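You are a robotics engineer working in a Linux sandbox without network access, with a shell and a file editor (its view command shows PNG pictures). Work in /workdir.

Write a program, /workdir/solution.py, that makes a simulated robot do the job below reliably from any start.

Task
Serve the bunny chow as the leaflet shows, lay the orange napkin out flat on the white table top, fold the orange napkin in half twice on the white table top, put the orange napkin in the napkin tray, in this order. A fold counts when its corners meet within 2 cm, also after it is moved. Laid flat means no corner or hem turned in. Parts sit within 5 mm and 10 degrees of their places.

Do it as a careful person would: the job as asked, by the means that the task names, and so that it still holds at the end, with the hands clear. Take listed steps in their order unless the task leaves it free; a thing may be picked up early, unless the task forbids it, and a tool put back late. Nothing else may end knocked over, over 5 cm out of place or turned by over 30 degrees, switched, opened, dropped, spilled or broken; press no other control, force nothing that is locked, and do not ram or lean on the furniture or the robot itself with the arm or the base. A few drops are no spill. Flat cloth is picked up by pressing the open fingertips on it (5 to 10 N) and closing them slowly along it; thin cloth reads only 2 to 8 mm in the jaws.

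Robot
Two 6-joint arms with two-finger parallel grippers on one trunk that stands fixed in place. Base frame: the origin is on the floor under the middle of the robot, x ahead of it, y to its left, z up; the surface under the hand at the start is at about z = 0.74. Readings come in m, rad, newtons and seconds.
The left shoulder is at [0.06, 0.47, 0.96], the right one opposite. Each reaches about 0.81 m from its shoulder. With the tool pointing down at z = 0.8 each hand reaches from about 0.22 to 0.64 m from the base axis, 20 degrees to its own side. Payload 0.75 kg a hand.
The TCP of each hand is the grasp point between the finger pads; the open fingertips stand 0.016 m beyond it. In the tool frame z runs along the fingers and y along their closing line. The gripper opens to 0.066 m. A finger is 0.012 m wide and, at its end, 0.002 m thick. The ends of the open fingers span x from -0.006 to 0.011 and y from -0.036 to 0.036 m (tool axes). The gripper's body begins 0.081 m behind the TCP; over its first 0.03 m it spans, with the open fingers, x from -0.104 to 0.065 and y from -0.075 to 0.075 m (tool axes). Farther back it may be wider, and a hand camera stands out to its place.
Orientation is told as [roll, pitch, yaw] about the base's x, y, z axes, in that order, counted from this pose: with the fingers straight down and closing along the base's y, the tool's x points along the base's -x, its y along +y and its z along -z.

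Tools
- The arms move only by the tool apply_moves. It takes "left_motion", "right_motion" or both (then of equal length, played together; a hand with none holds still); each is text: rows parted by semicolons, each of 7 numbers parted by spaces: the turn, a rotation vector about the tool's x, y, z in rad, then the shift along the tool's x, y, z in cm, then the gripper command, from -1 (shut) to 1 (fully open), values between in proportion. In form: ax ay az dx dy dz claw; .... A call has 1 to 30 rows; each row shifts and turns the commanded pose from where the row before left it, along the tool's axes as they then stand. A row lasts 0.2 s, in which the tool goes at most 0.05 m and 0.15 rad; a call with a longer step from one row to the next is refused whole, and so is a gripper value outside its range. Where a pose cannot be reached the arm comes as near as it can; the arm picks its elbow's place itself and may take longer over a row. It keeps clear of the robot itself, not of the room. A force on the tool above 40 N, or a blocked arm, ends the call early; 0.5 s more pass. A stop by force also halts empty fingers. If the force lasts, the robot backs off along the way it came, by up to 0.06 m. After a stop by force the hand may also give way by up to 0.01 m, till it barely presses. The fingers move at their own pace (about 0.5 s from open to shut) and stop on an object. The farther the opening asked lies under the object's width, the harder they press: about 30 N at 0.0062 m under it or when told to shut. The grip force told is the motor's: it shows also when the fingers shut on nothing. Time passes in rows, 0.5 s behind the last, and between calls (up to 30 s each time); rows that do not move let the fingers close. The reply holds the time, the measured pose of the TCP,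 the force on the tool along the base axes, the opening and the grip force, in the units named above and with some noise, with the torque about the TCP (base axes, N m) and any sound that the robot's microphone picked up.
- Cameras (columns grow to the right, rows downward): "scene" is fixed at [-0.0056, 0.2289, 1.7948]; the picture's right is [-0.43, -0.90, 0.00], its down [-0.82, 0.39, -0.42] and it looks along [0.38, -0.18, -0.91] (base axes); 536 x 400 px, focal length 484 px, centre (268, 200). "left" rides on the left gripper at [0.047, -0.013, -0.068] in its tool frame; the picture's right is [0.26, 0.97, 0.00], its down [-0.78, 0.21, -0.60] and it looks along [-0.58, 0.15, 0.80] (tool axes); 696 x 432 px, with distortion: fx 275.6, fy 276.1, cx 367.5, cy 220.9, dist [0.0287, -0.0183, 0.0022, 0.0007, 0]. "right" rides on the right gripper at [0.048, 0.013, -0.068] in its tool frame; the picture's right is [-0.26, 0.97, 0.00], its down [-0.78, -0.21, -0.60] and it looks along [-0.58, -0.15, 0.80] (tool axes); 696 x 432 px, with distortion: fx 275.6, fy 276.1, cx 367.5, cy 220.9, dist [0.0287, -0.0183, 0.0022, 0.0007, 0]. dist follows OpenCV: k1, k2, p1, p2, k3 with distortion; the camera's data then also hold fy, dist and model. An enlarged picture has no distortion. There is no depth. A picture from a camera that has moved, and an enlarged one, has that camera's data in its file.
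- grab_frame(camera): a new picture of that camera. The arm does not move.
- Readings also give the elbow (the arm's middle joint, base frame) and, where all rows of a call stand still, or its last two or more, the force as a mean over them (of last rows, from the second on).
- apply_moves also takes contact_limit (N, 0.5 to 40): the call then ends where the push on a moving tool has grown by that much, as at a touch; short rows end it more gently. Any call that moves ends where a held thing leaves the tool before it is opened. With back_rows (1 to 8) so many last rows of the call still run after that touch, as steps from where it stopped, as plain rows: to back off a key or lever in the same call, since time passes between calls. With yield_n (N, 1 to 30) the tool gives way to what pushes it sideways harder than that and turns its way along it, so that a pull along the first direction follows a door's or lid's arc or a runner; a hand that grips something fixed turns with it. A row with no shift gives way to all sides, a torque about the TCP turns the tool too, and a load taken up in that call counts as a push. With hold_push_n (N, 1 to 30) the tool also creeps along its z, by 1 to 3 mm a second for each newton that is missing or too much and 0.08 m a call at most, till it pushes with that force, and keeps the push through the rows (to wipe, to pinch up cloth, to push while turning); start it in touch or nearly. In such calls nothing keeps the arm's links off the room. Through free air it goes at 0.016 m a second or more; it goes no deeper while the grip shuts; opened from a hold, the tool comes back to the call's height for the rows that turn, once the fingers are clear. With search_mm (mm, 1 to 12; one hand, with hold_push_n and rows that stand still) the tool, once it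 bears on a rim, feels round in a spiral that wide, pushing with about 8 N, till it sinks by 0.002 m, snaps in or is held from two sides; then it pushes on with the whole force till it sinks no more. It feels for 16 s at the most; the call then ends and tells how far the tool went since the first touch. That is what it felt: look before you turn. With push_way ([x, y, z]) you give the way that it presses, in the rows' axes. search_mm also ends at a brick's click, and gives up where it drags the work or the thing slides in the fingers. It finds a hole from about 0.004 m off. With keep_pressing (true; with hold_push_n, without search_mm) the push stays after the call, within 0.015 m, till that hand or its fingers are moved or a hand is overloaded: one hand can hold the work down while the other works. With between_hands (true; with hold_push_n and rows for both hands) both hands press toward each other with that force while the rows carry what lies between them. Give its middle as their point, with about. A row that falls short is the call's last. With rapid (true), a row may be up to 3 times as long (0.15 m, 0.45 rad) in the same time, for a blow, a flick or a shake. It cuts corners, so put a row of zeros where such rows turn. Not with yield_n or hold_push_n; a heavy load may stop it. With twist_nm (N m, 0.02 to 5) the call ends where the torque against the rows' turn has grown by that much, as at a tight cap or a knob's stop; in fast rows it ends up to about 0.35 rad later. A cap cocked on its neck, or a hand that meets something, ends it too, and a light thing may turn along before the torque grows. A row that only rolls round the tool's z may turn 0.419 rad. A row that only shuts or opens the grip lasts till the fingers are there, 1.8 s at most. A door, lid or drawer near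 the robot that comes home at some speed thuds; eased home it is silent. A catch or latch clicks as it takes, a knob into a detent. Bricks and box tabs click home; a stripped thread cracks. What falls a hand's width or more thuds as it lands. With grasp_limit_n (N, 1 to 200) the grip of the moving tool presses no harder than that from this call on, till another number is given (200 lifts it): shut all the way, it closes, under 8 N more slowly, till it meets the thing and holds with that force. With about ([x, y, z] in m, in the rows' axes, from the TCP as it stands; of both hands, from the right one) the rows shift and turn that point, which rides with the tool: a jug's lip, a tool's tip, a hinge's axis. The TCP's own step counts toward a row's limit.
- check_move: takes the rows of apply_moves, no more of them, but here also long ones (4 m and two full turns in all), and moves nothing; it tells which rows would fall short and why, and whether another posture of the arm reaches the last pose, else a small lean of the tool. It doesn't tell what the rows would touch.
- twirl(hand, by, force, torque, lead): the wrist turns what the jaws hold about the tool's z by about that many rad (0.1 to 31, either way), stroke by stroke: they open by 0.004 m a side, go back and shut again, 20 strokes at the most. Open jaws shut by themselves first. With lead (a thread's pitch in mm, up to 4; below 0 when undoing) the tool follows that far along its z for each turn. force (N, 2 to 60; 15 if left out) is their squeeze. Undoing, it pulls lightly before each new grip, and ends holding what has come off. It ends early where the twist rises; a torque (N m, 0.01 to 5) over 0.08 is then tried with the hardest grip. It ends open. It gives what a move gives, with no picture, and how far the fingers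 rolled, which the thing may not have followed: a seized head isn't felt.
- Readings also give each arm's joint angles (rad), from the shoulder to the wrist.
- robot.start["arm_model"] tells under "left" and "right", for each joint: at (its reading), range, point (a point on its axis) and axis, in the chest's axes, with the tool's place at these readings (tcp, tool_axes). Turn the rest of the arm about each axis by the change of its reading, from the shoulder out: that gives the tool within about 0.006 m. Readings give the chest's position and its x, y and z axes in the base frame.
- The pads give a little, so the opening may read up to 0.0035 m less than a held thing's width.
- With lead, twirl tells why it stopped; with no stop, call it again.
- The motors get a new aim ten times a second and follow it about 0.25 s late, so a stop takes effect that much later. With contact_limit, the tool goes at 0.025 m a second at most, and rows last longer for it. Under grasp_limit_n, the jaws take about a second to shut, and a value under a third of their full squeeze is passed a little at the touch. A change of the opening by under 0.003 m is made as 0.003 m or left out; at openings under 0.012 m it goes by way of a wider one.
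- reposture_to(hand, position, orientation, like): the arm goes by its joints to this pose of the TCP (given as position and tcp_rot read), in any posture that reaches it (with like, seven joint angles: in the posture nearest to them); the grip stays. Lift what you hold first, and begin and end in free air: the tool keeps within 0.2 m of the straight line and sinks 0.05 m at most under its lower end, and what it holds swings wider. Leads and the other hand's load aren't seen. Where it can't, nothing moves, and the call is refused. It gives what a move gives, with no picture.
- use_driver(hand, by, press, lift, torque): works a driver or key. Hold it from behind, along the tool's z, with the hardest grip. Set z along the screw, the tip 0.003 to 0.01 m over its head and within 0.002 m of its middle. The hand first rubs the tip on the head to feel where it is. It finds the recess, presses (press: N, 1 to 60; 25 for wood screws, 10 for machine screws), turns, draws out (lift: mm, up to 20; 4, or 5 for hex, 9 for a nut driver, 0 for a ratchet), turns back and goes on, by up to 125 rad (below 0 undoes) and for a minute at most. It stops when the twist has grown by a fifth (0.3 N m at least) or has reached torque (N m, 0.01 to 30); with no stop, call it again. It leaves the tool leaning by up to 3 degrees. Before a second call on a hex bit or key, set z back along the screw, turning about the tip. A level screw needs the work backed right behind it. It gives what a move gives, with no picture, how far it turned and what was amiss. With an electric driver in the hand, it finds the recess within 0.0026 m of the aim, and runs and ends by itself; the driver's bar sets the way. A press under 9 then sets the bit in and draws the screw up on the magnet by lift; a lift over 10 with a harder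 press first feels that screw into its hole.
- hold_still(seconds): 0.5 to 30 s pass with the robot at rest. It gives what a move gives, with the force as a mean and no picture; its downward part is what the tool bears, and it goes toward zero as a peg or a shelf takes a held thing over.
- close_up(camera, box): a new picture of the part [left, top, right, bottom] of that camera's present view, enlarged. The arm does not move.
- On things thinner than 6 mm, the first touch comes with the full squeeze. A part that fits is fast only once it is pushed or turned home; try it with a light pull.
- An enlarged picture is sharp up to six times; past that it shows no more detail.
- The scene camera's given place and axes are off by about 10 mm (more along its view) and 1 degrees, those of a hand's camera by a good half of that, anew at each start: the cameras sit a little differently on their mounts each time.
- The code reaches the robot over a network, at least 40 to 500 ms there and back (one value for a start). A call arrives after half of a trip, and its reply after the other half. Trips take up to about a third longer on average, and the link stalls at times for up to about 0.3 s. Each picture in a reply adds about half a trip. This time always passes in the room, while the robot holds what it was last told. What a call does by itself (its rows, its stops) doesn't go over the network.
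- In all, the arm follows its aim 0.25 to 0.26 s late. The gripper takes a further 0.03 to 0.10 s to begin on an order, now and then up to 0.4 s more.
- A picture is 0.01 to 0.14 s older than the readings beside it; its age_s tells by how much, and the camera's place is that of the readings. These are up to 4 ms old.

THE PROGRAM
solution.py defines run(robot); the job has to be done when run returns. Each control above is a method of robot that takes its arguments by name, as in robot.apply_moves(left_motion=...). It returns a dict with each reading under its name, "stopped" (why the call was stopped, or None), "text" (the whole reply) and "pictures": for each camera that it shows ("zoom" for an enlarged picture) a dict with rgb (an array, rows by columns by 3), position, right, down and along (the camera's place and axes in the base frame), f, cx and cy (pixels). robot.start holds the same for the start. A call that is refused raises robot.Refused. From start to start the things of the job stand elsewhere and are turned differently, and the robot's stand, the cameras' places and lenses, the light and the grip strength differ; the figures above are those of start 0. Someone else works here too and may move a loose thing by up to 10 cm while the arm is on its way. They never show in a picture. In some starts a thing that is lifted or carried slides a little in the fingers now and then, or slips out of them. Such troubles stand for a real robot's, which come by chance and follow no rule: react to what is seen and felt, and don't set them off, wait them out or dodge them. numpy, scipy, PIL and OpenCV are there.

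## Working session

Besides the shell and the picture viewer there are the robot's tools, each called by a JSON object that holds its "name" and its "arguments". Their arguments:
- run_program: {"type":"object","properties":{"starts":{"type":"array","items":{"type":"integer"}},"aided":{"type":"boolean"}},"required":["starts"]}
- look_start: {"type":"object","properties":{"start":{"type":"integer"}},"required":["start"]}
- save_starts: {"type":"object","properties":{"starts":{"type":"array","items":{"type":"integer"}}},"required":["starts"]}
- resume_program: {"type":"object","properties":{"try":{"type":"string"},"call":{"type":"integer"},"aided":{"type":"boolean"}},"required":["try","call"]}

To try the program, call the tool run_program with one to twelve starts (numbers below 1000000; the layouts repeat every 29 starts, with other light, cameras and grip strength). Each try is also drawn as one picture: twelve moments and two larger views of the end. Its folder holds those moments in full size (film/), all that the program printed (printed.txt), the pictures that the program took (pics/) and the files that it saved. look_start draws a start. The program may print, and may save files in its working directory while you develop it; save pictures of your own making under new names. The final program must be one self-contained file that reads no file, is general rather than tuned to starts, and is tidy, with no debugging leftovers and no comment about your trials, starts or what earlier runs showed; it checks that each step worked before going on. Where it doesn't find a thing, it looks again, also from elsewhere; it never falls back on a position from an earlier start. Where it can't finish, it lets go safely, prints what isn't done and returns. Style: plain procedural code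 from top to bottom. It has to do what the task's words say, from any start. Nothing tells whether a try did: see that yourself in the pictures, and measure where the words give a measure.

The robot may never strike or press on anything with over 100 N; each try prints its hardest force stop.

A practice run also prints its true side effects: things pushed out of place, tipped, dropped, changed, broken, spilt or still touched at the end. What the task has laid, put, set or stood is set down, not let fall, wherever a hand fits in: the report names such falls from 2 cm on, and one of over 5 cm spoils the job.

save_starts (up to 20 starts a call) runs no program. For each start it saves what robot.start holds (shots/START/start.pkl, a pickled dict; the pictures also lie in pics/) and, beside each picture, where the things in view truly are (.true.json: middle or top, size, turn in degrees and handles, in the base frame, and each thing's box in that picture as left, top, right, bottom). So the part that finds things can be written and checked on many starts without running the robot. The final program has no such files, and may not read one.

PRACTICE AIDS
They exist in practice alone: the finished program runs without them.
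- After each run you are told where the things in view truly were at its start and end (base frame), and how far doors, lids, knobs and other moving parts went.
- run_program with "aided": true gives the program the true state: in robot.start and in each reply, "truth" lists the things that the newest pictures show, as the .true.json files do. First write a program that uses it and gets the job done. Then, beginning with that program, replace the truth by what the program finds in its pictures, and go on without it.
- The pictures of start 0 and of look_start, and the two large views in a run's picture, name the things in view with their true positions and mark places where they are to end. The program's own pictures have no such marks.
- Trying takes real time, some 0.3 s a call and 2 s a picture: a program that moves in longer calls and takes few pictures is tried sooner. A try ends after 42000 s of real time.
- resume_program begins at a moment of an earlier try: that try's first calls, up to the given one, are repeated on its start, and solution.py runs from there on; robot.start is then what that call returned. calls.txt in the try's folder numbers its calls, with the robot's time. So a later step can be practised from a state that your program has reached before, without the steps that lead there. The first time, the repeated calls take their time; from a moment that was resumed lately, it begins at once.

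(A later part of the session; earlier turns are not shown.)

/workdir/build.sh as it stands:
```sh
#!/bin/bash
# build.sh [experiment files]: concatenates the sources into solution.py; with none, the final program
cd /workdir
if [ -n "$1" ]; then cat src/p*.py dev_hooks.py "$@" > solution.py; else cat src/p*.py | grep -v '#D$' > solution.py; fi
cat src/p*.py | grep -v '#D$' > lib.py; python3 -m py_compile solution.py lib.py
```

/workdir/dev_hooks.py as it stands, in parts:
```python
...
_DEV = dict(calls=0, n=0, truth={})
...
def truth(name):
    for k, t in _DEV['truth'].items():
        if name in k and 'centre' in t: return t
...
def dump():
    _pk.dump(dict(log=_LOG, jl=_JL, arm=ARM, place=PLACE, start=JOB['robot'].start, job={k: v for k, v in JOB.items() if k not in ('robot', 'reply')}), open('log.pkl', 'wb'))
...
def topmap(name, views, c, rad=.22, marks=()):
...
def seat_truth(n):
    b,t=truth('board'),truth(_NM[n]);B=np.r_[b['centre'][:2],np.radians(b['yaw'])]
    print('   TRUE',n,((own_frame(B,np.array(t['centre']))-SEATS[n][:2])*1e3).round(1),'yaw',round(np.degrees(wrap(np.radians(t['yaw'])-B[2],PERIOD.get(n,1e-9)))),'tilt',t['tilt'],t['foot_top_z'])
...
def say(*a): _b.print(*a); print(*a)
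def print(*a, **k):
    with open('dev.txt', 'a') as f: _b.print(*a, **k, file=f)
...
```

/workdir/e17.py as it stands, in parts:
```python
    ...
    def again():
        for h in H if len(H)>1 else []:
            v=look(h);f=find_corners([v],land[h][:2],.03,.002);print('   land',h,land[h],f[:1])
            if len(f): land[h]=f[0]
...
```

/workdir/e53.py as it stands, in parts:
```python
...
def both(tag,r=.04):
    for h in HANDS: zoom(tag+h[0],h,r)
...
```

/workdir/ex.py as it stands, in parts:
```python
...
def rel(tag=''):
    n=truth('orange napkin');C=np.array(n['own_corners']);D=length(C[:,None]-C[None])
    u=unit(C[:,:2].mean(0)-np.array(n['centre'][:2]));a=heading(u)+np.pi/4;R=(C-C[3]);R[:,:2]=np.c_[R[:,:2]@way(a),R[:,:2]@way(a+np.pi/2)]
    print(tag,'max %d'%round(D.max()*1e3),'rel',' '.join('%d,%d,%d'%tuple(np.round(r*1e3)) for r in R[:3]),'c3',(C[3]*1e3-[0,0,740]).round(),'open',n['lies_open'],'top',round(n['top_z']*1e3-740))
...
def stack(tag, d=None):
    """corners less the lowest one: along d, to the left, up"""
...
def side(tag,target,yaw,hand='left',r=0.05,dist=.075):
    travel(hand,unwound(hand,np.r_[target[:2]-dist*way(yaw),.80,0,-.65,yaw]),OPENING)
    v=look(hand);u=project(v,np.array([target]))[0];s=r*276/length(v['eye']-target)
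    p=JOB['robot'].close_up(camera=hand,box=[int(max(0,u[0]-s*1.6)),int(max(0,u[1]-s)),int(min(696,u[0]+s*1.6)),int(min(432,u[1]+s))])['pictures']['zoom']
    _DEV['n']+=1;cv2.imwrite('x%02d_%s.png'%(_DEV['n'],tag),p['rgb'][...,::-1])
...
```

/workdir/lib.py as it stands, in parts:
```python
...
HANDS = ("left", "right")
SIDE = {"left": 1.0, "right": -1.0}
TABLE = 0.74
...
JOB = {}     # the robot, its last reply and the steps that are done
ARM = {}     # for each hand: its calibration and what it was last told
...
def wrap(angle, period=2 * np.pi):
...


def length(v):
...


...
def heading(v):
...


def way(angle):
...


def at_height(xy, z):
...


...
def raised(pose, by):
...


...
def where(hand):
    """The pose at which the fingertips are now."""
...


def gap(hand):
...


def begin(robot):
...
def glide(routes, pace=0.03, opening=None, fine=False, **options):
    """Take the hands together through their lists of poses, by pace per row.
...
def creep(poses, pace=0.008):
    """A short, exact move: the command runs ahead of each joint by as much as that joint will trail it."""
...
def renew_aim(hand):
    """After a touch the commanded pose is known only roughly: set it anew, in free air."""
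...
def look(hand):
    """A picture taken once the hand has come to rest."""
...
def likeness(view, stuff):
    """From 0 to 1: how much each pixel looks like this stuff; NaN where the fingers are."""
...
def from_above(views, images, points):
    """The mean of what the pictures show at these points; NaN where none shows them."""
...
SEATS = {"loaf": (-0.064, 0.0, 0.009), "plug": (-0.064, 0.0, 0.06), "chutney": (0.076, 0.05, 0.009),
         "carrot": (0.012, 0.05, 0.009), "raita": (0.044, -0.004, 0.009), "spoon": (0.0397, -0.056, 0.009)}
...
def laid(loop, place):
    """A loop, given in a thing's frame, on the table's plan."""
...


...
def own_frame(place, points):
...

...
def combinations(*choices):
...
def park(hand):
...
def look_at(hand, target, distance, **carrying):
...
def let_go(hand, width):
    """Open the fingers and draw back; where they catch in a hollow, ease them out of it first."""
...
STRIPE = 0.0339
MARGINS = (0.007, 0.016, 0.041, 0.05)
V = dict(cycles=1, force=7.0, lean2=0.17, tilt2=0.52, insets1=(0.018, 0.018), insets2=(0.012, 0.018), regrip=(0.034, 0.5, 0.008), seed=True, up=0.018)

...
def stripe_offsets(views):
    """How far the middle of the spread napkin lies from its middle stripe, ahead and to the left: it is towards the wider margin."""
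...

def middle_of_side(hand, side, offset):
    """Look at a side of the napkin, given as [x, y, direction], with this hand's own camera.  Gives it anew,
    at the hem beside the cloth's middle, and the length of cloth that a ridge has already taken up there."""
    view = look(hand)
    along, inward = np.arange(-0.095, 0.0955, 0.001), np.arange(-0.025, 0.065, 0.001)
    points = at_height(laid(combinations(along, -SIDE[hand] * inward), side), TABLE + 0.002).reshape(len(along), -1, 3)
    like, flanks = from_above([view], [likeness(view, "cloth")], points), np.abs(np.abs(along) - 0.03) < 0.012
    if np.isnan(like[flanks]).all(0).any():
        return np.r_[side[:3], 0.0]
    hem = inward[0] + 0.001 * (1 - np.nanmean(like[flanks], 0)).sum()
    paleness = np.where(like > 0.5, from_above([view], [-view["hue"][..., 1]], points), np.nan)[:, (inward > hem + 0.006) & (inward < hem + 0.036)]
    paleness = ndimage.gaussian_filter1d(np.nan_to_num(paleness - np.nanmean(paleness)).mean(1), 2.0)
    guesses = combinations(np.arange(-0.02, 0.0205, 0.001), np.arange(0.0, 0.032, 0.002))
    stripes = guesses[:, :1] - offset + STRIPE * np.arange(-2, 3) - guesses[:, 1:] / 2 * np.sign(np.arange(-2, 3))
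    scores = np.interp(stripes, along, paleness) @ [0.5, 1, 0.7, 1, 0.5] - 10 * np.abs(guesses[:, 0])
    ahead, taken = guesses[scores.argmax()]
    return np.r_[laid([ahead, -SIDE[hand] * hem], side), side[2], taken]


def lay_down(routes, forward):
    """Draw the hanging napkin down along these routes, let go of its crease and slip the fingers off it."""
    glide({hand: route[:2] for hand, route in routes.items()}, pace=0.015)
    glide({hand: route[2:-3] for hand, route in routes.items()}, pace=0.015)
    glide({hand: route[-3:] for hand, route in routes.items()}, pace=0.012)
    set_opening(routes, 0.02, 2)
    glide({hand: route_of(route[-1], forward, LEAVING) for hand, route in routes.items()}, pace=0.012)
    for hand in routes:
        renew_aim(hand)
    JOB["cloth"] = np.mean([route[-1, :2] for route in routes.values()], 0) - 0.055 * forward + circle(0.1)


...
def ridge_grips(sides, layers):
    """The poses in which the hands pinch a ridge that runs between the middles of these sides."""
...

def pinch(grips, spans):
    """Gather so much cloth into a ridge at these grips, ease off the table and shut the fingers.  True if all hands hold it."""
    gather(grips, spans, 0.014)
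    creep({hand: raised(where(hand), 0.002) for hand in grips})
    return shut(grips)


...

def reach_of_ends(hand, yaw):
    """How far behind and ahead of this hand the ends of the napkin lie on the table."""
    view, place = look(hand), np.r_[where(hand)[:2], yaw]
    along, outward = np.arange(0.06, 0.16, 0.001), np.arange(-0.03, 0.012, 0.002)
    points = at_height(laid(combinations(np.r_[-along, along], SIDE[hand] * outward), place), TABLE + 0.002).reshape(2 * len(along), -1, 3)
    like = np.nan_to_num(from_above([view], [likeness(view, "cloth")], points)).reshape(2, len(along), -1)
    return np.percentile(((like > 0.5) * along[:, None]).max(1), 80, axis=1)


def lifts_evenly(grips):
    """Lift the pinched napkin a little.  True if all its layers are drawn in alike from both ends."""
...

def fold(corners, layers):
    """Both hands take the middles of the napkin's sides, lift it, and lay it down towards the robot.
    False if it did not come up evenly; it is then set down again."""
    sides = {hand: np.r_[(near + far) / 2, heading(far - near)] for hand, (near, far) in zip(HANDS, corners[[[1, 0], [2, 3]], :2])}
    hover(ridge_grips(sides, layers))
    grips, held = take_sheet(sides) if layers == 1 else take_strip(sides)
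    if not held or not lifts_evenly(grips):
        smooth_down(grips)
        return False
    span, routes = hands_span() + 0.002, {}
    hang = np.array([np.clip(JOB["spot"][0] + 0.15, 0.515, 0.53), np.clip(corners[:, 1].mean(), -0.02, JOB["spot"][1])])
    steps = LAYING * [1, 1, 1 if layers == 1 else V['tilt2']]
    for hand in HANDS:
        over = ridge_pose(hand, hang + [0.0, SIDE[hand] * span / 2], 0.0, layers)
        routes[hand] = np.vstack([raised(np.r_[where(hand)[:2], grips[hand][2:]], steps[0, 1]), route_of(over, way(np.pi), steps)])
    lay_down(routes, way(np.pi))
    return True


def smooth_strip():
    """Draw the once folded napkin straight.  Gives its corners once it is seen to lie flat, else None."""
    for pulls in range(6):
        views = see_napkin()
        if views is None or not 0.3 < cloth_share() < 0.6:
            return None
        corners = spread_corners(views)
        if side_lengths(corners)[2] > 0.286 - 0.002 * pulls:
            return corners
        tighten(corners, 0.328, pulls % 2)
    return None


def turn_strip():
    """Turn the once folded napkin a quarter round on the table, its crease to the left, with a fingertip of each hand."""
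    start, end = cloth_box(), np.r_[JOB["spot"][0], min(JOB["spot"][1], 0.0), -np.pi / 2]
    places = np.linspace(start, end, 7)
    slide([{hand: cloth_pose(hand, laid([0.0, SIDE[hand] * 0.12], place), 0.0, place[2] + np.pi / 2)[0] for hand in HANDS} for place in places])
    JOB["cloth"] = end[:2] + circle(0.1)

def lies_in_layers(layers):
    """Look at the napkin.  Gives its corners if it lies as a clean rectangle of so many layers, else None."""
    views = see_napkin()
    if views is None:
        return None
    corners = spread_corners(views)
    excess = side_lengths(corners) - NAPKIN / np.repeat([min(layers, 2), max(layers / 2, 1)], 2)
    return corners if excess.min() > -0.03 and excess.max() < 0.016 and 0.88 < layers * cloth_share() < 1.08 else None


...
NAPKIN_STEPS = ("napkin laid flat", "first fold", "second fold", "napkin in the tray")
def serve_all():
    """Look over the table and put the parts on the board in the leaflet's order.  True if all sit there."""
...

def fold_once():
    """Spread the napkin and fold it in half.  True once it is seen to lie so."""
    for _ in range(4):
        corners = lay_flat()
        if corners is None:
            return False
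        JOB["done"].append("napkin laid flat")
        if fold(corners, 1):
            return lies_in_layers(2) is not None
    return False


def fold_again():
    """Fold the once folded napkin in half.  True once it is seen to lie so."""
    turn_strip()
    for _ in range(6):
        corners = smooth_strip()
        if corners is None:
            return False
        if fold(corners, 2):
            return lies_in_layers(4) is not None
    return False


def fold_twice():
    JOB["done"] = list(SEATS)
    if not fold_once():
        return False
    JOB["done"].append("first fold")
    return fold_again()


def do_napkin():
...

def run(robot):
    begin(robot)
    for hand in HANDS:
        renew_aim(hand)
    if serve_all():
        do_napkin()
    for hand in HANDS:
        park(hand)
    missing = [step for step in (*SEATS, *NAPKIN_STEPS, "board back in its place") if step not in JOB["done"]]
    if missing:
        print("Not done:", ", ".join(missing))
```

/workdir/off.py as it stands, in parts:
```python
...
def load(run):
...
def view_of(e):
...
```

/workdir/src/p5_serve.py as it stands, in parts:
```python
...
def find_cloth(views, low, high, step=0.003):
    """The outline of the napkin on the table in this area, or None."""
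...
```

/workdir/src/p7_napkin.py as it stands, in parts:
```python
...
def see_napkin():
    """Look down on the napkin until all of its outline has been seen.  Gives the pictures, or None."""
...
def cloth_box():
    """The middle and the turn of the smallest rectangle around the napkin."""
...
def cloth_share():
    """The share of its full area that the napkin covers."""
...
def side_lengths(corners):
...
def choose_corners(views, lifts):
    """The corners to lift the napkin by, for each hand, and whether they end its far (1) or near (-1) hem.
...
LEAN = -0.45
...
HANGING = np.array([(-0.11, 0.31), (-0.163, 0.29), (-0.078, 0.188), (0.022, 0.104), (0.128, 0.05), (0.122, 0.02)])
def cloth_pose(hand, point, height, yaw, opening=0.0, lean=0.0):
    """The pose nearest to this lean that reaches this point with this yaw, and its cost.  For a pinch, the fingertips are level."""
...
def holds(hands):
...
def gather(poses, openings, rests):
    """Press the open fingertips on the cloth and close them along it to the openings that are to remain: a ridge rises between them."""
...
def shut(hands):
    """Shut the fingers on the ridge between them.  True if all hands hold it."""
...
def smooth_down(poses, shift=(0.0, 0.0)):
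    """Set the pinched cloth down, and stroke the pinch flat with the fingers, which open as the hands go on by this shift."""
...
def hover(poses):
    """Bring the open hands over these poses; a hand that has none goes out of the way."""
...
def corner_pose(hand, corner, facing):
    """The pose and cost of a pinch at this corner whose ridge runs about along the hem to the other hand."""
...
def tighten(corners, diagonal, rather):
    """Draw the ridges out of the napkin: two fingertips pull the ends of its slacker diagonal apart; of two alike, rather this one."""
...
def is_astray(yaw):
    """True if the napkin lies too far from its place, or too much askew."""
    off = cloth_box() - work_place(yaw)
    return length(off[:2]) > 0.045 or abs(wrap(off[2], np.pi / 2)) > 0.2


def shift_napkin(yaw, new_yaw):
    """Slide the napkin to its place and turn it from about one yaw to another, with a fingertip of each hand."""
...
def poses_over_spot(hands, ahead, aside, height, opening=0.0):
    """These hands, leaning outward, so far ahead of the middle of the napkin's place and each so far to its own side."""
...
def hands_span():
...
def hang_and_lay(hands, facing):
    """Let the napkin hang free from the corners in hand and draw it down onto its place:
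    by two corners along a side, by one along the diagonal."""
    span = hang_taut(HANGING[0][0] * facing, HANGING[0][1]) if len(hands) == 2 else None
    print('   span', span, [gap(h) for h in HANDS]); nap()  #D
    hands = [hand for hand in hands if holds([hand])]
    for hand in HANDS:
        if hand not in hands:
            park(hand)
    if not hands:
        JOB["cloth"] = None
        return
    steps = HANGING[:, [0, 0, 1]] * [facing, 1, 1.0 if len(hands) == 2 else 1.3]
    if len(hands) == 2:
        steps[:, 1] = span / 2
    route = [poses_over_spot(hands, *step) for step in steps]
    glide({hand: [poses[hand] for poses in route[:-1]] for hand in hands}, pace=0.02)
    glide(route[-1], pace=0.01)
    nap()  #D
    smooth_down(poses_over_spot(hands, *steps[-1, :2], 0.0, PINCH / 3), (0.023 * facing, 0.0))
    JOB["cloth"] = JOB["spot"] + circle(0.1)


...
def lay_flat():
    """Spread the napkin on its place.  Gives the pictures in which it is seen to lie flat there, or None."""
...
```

```bash
cd /workdir && python3 - <<'E'
def sub(p,a,b,n=1):
    s=open(p).read();assert s.count(a)>=1,(p,a);open(p,'w').write(s.replace(a,b) if n==0 else s.replace(a,b,n))
p='src/p7_napkin.py'
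sub(p,'''    steps = HANGING[:, [0, 0, 1]] * [facing, 1, 1.0 if len(hands) == 2 else 1.3]
    if len(hands) == 2:
        steps[:, 1] = span / 2
''','''    ahead, height = HANGING.T
    steps = np.c_[ahead * facing, np.full(len(ahead), span / 2), height] if len(hands) == 2 else np.c_[ahead, ahead, 1.3 * height]
''')
sub(p,"(0.023 * facing, 0.0))","(0.023 * np.sign(steps[-1, 0]), 0.0))")
sub(p,"length(off[:2]) > 0.045 or abs(wrap(off[2], np.pi / 2)) > 0.2","length(off[:2]) > 0.05 or abs(wrap(off[2], np.pi / 2)) > 0.25")
p='src/p8_fold.py'
s=open(p).read()
a=s.index('def middle_of_side(');b=s.index('def lay_down(')
s=s[:a]+'''def middle_of_side(views, hand, side, offset):
    """Measure the side of the napkin that this hand is to take, given as [x, y, direction].  Gives it anew, at the hem beside
    the middle of the cloth on top, and the length of cloth that a ridge has already taken up there; None if it is not there."""
    along, inward = np.arange(-0.095, 0.0955, 0.001), np.arange(-0.025, 0.065, 0.001)
    points = at_height(laid(combinations(along, -SIDE[hand] * inward), side), TABLE + 0.002).reshape(len(along), -1, 3)
    like = from_above(views, [likeness(view, "cloth") for view in views], points)
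    flanks = like[np.abs(np.abs(along) - 0.03) < 0.012]
    if np.isnan(flanks).all(0).any():
        return np.r_[side[:3], 0.0]
    hem = inward[0] + 0.001 * (1 - np.nanmean(flanks, 0)).sum()
    if abs(hem) > 0.022:
        return None
    paleness = from_above(views, [-view["hue"][..., 1] for view in views], points)
    paleness = np.where(like > 0.5, paleness, np.nan)[:, (inward > hem + 0.006) & (inward < hem + 0.036)]
    paleness = ndimage.gaussian_filter1d(np.nan_to_num(paleness - np.nanmean(paleness)).mean(1), 2.0)
    guesses = combinations(np.arange(-0.02, 0.0205, 0.001), np.arange(0.0, 0.032, 0.002))
    stripes = guesses[:, :1] - offset + STRIPE * np.arange(-2, 3) - guesses[:, 1:] / 2 * np.sign(np.arange(-2, 3))
    scores = np.interp(stripes, along, paleness) @ [0.5, 1, 0.7, 1, 0.5] - 10 * np.abs(guesses[:, 0])
    ahead, taken = guesses[scores.argmax()]
    print('   middle', hand, 'ahead %.0f taken %.0f hem %.0f score %.2f' % (ahead * 1e3, taken * 1e3, hem * 1e3, scores.max()))  #D
    return np.r_[laid([ahead, -SIDE[hand] * hem], side), side[2], taken]


'''+s[b:]
a=s.index('def pinch(');b=s.index('def reach_of_ends(')
s=s[:a]+'''def pinch(grips, sides, spans):
    """Gather so much cloth into a ridge at these grips, ease off the table and shut the fingers.  True if all hands hold it."""
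    gather(grips, {hand: max(spans[hand] - sides[hand][3], 0.022) for hand in grips}, {hand: 0.014 + (spans[hand] - RIDGE) / 2 for hand in grips})
    creep({hand: raised(where(hand), 0.002) for hand in grips})
    return shut(grips)


def take_middles(views, sides, layers):
    """Pinch the napkin at the middles of these sides.  Gives the grips, and whether they hold.
    Where two hems lie a little askew on each other, the pinch is widened so as to take both."""
    offset, spans = JOB["offsets"][layers - 1], dict.fromkeys(HANDS, RIDGE)
    top = middle_of_side(views, "right", sides["right"], offset)
    lag = np.clip(own_frame(sides["right"], top)[0] - 0.001, -0.004, 0.004) if layers == 2 and top is not None else 0.0
    hover(ridge_grips(sides, layers))
    ends('start')  #D
    seen = {hand: middle_of_side([look(hand)], hand, sides[hand], offset) for hand in HANDS}
    if any(side is None for side in seen.values()):
        return None, False
    if layers == 2:
        spans["right"] = V['span'] + 2 * abs(lag)
    if layers == 2 and V['first']:
        crease = {"left": ridge_grips(seen, layers)["left"]}
        if not pinch(crease, seen, spans):
            return crease, False
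        ends('left')  #D
        seen["right"] = middle_of_side([look("right")], "right", seen["right"], offset)
        seen["right"][3] /= 2
    seen["right"][:2] -= lag * way(seen["right"][2])
    grips = ridge_grips(seen, layers)
    print('   lag %.0f' % (lag * 1e3), spans)  #D
    return grips, pinch({"right": grips["right"]} if layers == 2 and V['first'] else grips, seen, spans)


'''+s[b:]
a=s.index('def fold(corners');b=s.index('    span, routes = hands_span()')
s=s[:a]+'''def fold(views, layers):
    """Both hands take the middles of the sides of the napkin that these pictures show, lift it, and lay it down towards the robot.
    False if it did not come up evenly; it is then set down again."""
    corners = spread_corners(views)
    sides = {hand: np.r_[(near + far) / 2, heading(far - near)] for hand, (near, far) in zip(HANDS, corners[[[1, 0], [2, 3]], :2])}
    stack('FOLD %d' % layers, -way(sides['left'][2]))  #D
    grips, held = take_middles(views, sides, layers)
    ends('pinched')  #D
    if not held or not lifts_evenly(grips):
        if grips:
            smooth_down(grips)
        return False
'''+s[b:]
a=s.index('def smooth_strip(');b=s.index('def lies_in_layers(')
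s=s[:a]+'''def smooth_strip():
    """Draw the once folded napkin straight.  Gives the pictures in which it is seen to lie flat on its place, or None."""
    for pulls in range(6):
        views = see_napkin()
        if views is None or not 0.3 < cloth_share() < 0.6:
            return None
        corners = spread_corners(views)
        stack('STRIP share %.3f %s %s' % (cloth_share(), corners[:, 3].round(2), (side_lengths(corners) * 1e3).round())); topmap('strip', views, cloth_box()[:2], marks=corners[:, :2])  #D
        if is_astray(-np.pi / 2):
            shift_napkin(-np.pi / 2, -np.pi / 2)
        elif side_lengths(corners)[2] > 0.286 - 0.002 * pulls:
            return views
        else:
            tighten(corners, 0.328, pulls % 2)
    return None


'''+s[b:]
s=s.replace("V = dict(cycles=1, force=7.0, lean2=0.17, tilt2=0.52, insets1=(0.018, 0.018), insets2=(0.012, 0.018), regrip=(0.034, 0.5, 0.008), seed=True, up=0.018)",
"RIDGE = 0.044\nV = dict(cycles=3, lean2=0.17, tilt2=0.52, insets1=(0.018, 0.018), insets2=(0.012, 0.018), regrip=(0.034, 0.5, 0.008), span=0.046, first=False)")
open(p,'w').write(s)
p='src/p9_run.py'
s=open(p).read()
a=s.index('def fold_once(');b=s.index('def fold_twice(')
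s=s[:a]+'''def fold_once():
    """Spread the napkin and fold it in half.  True once it is seen to lie so."""
    for _ in range(4):
        views = lay_flat()
        if views is None:
            return False
        JOB["done"].append("napkin laid flat")
        JOB["offsets"] = stripe_offsets(views)
        checkpoint('flat')  #D
        if fold(views, 1):
            return lies_in_layers(2) is not None
    return False


def fold_again():
    """Turn the once folded napkin a quarter round, its crease to the left, and fold it in half.  True once it is seen to lie so."""
    shift_napkin(0.0, -np.pi / 2)
    for _ in range(6):
        views = smooth_strip()
        if views is None:
            return False
        checkpoint('turned')  #D
        if fold(views, 2):
            return lies_in_layers(4) is not None
    return False


'''+s[b:]
a=s.index('def run(robot)')
s=s[:a]+'''def clear_hands():
    """Set down whatever a hand still holds, and take both hands out of the way."""
    for hand in HANDS:
        if ARM[hand]["opening"] == 0 and holds([hand]):
            pose = where(hand)
            glide({hand: raised(pose, TABLE + 0.005 - pose[2])}, pace=0.01, contact_limit=12)
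            let_go(hand, gap(hand) + 0.012)
    for hand in HANDS:
        park(hand)


def run(robot):
    begin(robot)
    JOB["dice"] = np.random.default_rng(0)
    try:
        for hand in HANDS:
            renew_aim(hand)
        if serve_all():
            do_napkin()
    except (robot.Refused, ValueError) as trouble:
        import traceback; say(traceback.format_exc())  #D
        print("Stopped:", trouble)
    clear_hands()
    missing = [step for step in (*SEATS, *NAPKIN_STEPS, "board back in its place") if step not in JOB["done"]]
    if missing:
        print("Not done:", ", ".join(missing))
'''
open(p,'w').write(s)
E
cat > e66.py <<'E'
_lil=lies_in_layers
def extra_views(layers):
    b=cloth_box()
    JOB['tag']='extra%d'%layers
    if layers==4:
        for h,off,d in (('left',(.03,-.03),.2),('right',(.05,-.05),.2)):
            v=look_at(h,b[:2]+off,d)
    JOB['tag']=None
def lies_in_layers(layers):
    global spread_corners
    sc=spread_corners;got=[]
    def keep(v): got.append(sc(v));return got[-1]
    spread_corners=keep;JOB['tag']='L%d'%layers
    try: r=_lil(layers)
    finally: spread_corners=sc;JOB['tag']=None
    C=np.array(truth('orange napkin')['own_corners']);D=length(C[:,None]-C[None])
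    bad=D.max() if layers==4 else np.sort(D,1)[:,1].max()
    print('   CHECK',layers,'ok' if r is not None else 'BAD','true %d'%round(bad*1e3))
    if got: extra_views(layers)
    if layers==4: rel('F2')
    return got[-1] if got and bad<(.03 if layers==4 else .025) else None
_ck=checkpoint
def checkpoint(tag):
    n=_DEV.setdefault('cks',{});n[tag]=n.get(tag,0)+1;_ck(tag if n[tag]==1 else '%s%d'%(tag,n[tag]))
def ends(tag):
    n=truth('orange napkin');C=np.array(n['own_corners']);d,lf,Q=_DEV['stack']
    if len(Q)<3: return
    o=[Q[0][1],Q[0][0],Q[2][0],Q[1][0]]
    if tag=='start': _DEV['C0']=C;return
    D=(C-_DEV['C0'])*1e3;a=-D[o,:2]@d;b=-D[o,:2]@lf
    print('  ',tag,'U %.0f L %.0f shift %.0f/%.0f y %.0f,%.0f'%(a[0]-a[2],a[1]-a[3],(a[0]+a[2])/2,(a[1]+a[3])/2,b[0],b[2]),'top',round(n['top_z']*1e3-740))
_tm=take_middles
def START(): return int(_os.getcwd().split('start')[-1])
VARS=dict(A=dict(first=True,span=.046),B=dict(first=False,span=.046),C=dict(first=False,span=.050))
MINATT=2
def take_middles(views,sides,layers):
    if layers==2:
        k=_DEV['att']=_DEV.get('att',0)+1
        name=list(VARS)[(START()+k)%len(VARS)]
        V.update(VARS[name]);print('VARIANT',name,k)
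    return _tm(views,sides,layers)
def judge(reaches,yaw):
    C=np.array(truth('orange napkin')['own_corners']);d,lf,Q=_DEV['stack']
    if len(Q)==3:
        o=[Q[0][1],Q[2][0],Q[0][0],Q[1][0]];r=own_frame(np.r_[where('right')[:2],yaw],C[o])*1e3;r[::2,0]*=-1
        ok=abs(r[0,0]-r[1,0])<14 and abs(r[2,0]-r[3,0])<18 and np.abs(r[:2,0]-r[2:,0]).max()<14
    else:
        o=[Q[1][1],Q[1][0],Q[0][1],Q[0][0]];r=np.vstack([own_frame(np.r_[where(h)[:2],yaw],C[o[2*i:2*i+2]]) for i,h in enumerate(HANDS)])*1e3;r[::2,0]*=-1
        ok=abs(r[0,0]-r[1,0])<14 and abs(r[2,0]-r[3,0])<14
    print('LIFTED',len(Q)-1,'seen',(reaches*1e3).round().astype(int).tolist(),'true',r[:,0].round().astype(int),r[:,1].round().astype(int),'h',[round((where(h)[2]-TABLE)*1e3) for h in HANDS],[gap(h) for h in HANDS],ok)
    return ok and holds(HANDS) and (len(Q)==2 or _DEV['att']>=MINATT)
_run=run
def run(robot):
    try: _run(robot)
    finally:
        print('END',JOB['done'],JOB['reply']['time'])
        for n in JOB['done'][:6]: seat_truth(n)
        dump()
E
./build.sh ex.py e66.py && python3 undef.py solution.py; python3 undef.py lib.py x; sed -n '/^def lifts_evenly/,/^def smooth_strip/p' src/p8_fold.py
```

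```text
undefined []
undefined []
unused [] twice set()
def lifts_evenly(grips):
    """Lift the pinched napkin a little.  True if all its layers are drawn in alike from both ends."""
    starts = {hand: np.r_[where(hand)[:2], grips[hand][2:]] for hand in HANDS}
    for height in (0.035, 0.045):
        creep({hand: raised(starts[hand], height) for hand in HANDS}, pace=0.012)
    yaw = heading(starts["left"][:2] - starts["right"][:2]) - np.pi / 2
    JOB['tag'] = 'lifted'  #D
    reaches = np.array([reach_of_ends(hand, yaw) for hand in HANDS])
    JOB['tag'] = None; return judge(reaches, yaw)  #D
    return holds(HANDS) and np.ptp(reaches) < 0.016


def fold(views, layers):
    """Both hands take the middles of the sides of the napkin that these pictures show, lift it, and lay it down towards the robot.
    False if it did not come up evenly; it is then set down again."""
    corners = spread_corners(views)
    sides = {hand: np.r_[(near + far) / 2, heading(far - near)] for hand, (near, far) in zip(HANDS, corners[[[1, 0], [2, 3]], :2])}
    stack('FOLD %d' % layers, -way(sides['left'][2]))  #D
    grips, held = take_middles(views, sides, layers)
    ends('pinched')  #D
    if not held or not lifts_evenly(grips):
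        if grips:
            smooth_down(grips)
        return False
    span, routes = hands_span() + 0.002, {}
    hang = np.array([np.clip(JOB["spot"][0] + 0.15, 0.515, 0.53), np.clip(corners[:, 1].mean(), -0.02, JOB["spot"][1])])
    steps = LAYING * [1, 1, 1 if layers == 1 else V['tilt2']]
    for hand in HANDS:
        over = ridge_pose(hand, hang + [0.0, SIDE[hand] * span / 2], 0.0, layers)
        routes[hand] = np.vstack([raised(np.r_[where(hand)[:2], grips[hand][2:]], steps[0, 1]), route_of(over, way(np.pi), steps)])
    print('   cost', [round(route_cost(h, [grips[h], *routes[h]])) for h in routes], *[g.round(2) for g in grips.values()])  #D
    lay_down(routes, way(np.pi))
    return True


def smooth_strip():
```

```bash
cd /workdir && cat > t60.py <<'E'
from off import *
import glob
def nap(e): return [t for k,t in e['truth'].items() if 'orange napkin' in k and 'own_corners' in t][0]
for r in sorted(glob.glob('runs/174_start*')+glob.glob('runs/152_start*')):
    try: d=load(r[5:])
    except Exception as e: print(r,e);continue
    L=d['log'];JOB['dice']=np.random.default_rng(0)
    c=[int(l.split('call')[1].split()[0]) for l in open(r+'/dev.txt') if 'checkpoint room' in l]
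    if not c: continue
    es=[]
    for e in L:
        if e['call']>c[0]:
            if e['hand']!='left' or e['picture']['position'][2]<1.0: break
            es.append(e)
    vs=[view_of(e) for e in es];C=np.array(nap(es[-1])['own_corners'])
    m=C[:,:2].mean(0);JOB['cloth']=find_cloth(vs,m-.3,m+.3,.002)
    P,f=choose_corners(vs,0)
    print(r,len(vs),f,[(h[0],int(length(C[:,:2]-q[:2]).argmin()),round(length(C[:,:2]-q[:2]).min()*1e3),round(q[3],2),round(corner_pose(h,q,f)[1],1)) for h,q in P.items()])
    del d,L
print(poses_over_spot(['left'],-.163,-.163,.38),poses_over_spot(['right'],-.163,-.163,.38),JOB['spot'])
for h in HANDS:
  for a,z in HANGING: print(h,cloth_pose(h,JOB['spot']+[a,SIDE[h]*a],1.3*z,-SIDE[h]*np.pi/2,0,LEAN),cloth_pose(h,JOB['spot']+[-a,SIDE[h]*.135],z,-SIDE[h]*np.pi/2,0,LEAN))
E
python3 t60.py 2>&1 | grep -v Warn
```

```text
runs/152_start42 2 1 [('l', 3, 8, np.float64(0.87), np.float64(0.1)), ('r', 2, 8, np.float64(0.87), np.float64(0.0))]
runs/152_start45 7 1 [('l', 3, 21, np.float64(0.11), np.float64(0.0)), ('r', 2, 41, np.float64(0.12), np.float64(3.3))]
runs/152_start46 4 1 [('l', 3, 59, np.float64(0.13), np.float64(0.0)), ('r', 2, 23, np.float64(0.11), np.float64(5.2))]
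runs/152_start47 2 1 [('l', 3, 1, np.float64(0.93), np.float64(0.0)), ('r', 2, 2, np.float64(0.92), np.float64(1.2))]
runs/152_start48 2 1 [('l', 3, 4, np.float64(0.95), np.float64(0.0)), ('r', 2, 5, np.float64(0.88), np.float64(0.9))]
runs/152_start49 2 1 [('l', 3, 2, np.float64(0.9), np.float64(0.0)), ('r', 2, 1, np.float64(0.92), np.float64(0.2))]
runs/152_start50 2 1 [('l', 3, 3, np.float64(0.51), np.float64(2.8)), ('r', 2, 3, np.float64(0.84), np.float64(0.0))]
runs/152_start51 2 1 [('l', 3, 23, np.float64(0.88), np.float64(0.0)), ('r', 2, 6, np.float64(0.89), np.float64(0.0))]
runs/152_start52 2 1 [('l', 3, 6, np.float64(0.92), np.float64(0.0)), ('r', 2, 7, np.float64(0.89), np.float64(0.9))]
runs/152_start53 2 1 [('l', 3, 6, np.float64(0.83), np.float64(0.0)), ('r', 2, 8, np.float64(0.9), np.float64(0.0))]
runs/174_start54 2 1 [('l', 3, 17, np.float64(0.47), np.float64(0.0)), ('r', 2, 6, np.float64(0.94), np.float64(0.0))]
runs/174_start55 2 1 [('l', 3, 6, np.float64(0.82), np.float64(0.0)), ('r', 2, 5, np.float64(0.95), np.float64(0.1))]
runs/174_start56 2 1 [('l', 3, 1, np.float64(0.93), np.float64(0.0)), ('r', 2, 2, np.float64(0.91), np.float64(0.0))]
runs/174_start57 2 1 [('l', 3, 15, np.float64(0.59), np.float64(0.0)), ('r', 2, 1, np.float64(0.88), np.float64(0.0))]
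runs/174_start58 2 1 [('l', 3, 7, np.float64(0.89), np.float64(0.0)), ('r', 2, 10, np.float64(0.9), np.float64(1.3))]
runs/174_start59 2 1 [('l', 3, 7, np.float64(0.87), np.float64(0.0)), ('r', 2, 7, np.float64(0.9), np.float64(1.1))]
runs/174_start60 2 1 [('l', 3, 5, np.float64(0.92), np.float64(0.0)), ('r', 2, 3, np.float64(0.85), np.float64(0.6))]
runs/174_start61 2 1 [('l', 3, 1, np.float64(0.73), np.float64(0.2)), ('r', 2, 3, np.float64(0.93), np.float64(0.3))]
runs/174_start62 3 1 [('l', 3, 3, np.float64(0.73), np.float64(0.3)), ('r', 2, 3, np.float64(0.9), np.float64(0.0))]
runs/174_start63 2 1 [('l', 3, 6, np.float64(0.7), np.float64(0.0)), ('r', 2, 4, np.float64(0.87), np.float64(0.0))]
runs/174_start64 4 1 [('l', 3, 65, np.float64(0.11), np.float64(0.0)), ('r', 1, 71, np.float64(0.13), np.float64(200.0))]
runs/174_start65 4 1 [('l', 3, 43, np.float64(0.15), np.float64(0.0)), ('r', 2, 55, np.float64(0.1), np.float64(200.0))]
{'left': array([ 0.257 , -0.133 ,  1.12  ,  0.15  , -0.825 , -1.5708])} {'right': array([ 0.257 ,  0.193 ,  1.12  , -0.225 , -0.9   ,  1.5708])} [0.42 0.03]
left (array([ 0.31  , -0.08  ,  1.143 ,  0.075 , -0.825 , -1.5708]), np.float64(0.5849999999999999)) (array([ 0.53  ,  0.165 ,  1.05  ,  0.15  , -0.45  , -1.5708]), np.float64(0.08999999999999923))
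left (array([ 0.257 , -0.133 ,  1.117 ,  0.15  , -0.825 , -1.5708]), np.float64(0.6524999999999994)) (array([ 0.583 ,  0.165 ,  1.03  ,  0.225 , -0.6   , -1.5708]), np.float64(0.292499999999999))
left (array([ 0.342 , -0.048 ,  0.9844, -0.    , -0.45  , -1.5708]), np.float64(1.5407439555097887e-30)) (array([ 0.498 ,  0.165 ,  0.928 , -0.    , -0.45  , -1.5708]), np.float64(1.5407439555097887e-30))
left (array([ 0.442 ,  0.052 ,  0.8752, -0.    , -0.45  , -1.5708]), np.float64(1.5407439555097887e-30)) (array([ 0.398 ,  0.165 ,  0.844 , -0.    , -0.45  , -1.5708]), np.float64(1.5407439555097887e-30))
left (array([ 0.548 ,  0.158 ,  0.805 , -0.    , -0.45  , -1.5708]), np.float64(1.5407439555097887e-30)) (array([ 0.292 ,  0.165 ,  0.79  , -0.    , -0.375 , -1.5708]), np.float64(0.02249999999999981))
left (array([ 0.542 ,  0.152 ,  0.766 , -0.    , -0.45  , -1.5708]), np.float64(1.5407439555097887e-30)) (array([ 0.298 ,  0.165 ,  0.76  , -0.075 , -0.45  , -1.5708]), np.float64(0.022500000000000308))
right (array([ 0.31  ,  0.14  ,  1.143 , -0.225 , -0.9   ,  1.5708]), np.float64(3.1850111225627487)) (array([ 0.53  , -0.105 ,  1.05  , -0.15  , -0.6   ,  1.5708]), np.float64(0.1800000000000008))
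right (array([ 0.257 ,  0.193 ,  1.117 , -0.225 , -0.9   ,  1.5708]), np.float64(3.7199449191066796)) (array([ 0.583 , -0.105 ,  1.03  , -0.3   , -0.6   ,  1.5708]), np.float64(0.4500000000000012))
right (array([ 0.342 ,  0.108 ,  0.9844, -0.    , -0.6   ,  1.5708]), np.float64(0.09000000000000023)) (array([ 0.498 , -0.105 ,  0.928 , -0.    , -0.45  ,  1.5708]), np.float64(1.5407439555097887e-30))
right (array([ 0.442 ,  0.008 ,  0.8752, -0.    , -0.45  ,  1.5708]), np.float64(1.5407439555097887e-30)) (array([ 0.398 , -0.105 ,  0.844 , -0.    , -0.45  ,  1.5708]), np.float64(1.5407439555097887e-30))
right (array([ 0.548 , -0.098 ,  0.805 , -0.    , -0.45  ,  1.5708]), np.float64(1.5407439555097887e-30)) (array([ 0.292 , -0.105 ,  0.79  , -0.    , -0.45  ,  1.5708]), np.float64(1.5407439555097887e-30))
right (array([ 0.542 , -0.092 ,  0.766 , -0.075 , -0.45  ,  1.5708]), np.float64(0.022500000000000308)) (array([ 0.298 , -0.105 ,  0.76  , -0.    , -0.    ,  1.5708]), np.float64(110.72836734693875))
```

```bash
cd /workdir && echo "V['cycles']=2" >> e66.py && ./build.sh ex.py e66.py && python3 undef.py solution.py
```

```text
undefined []
```

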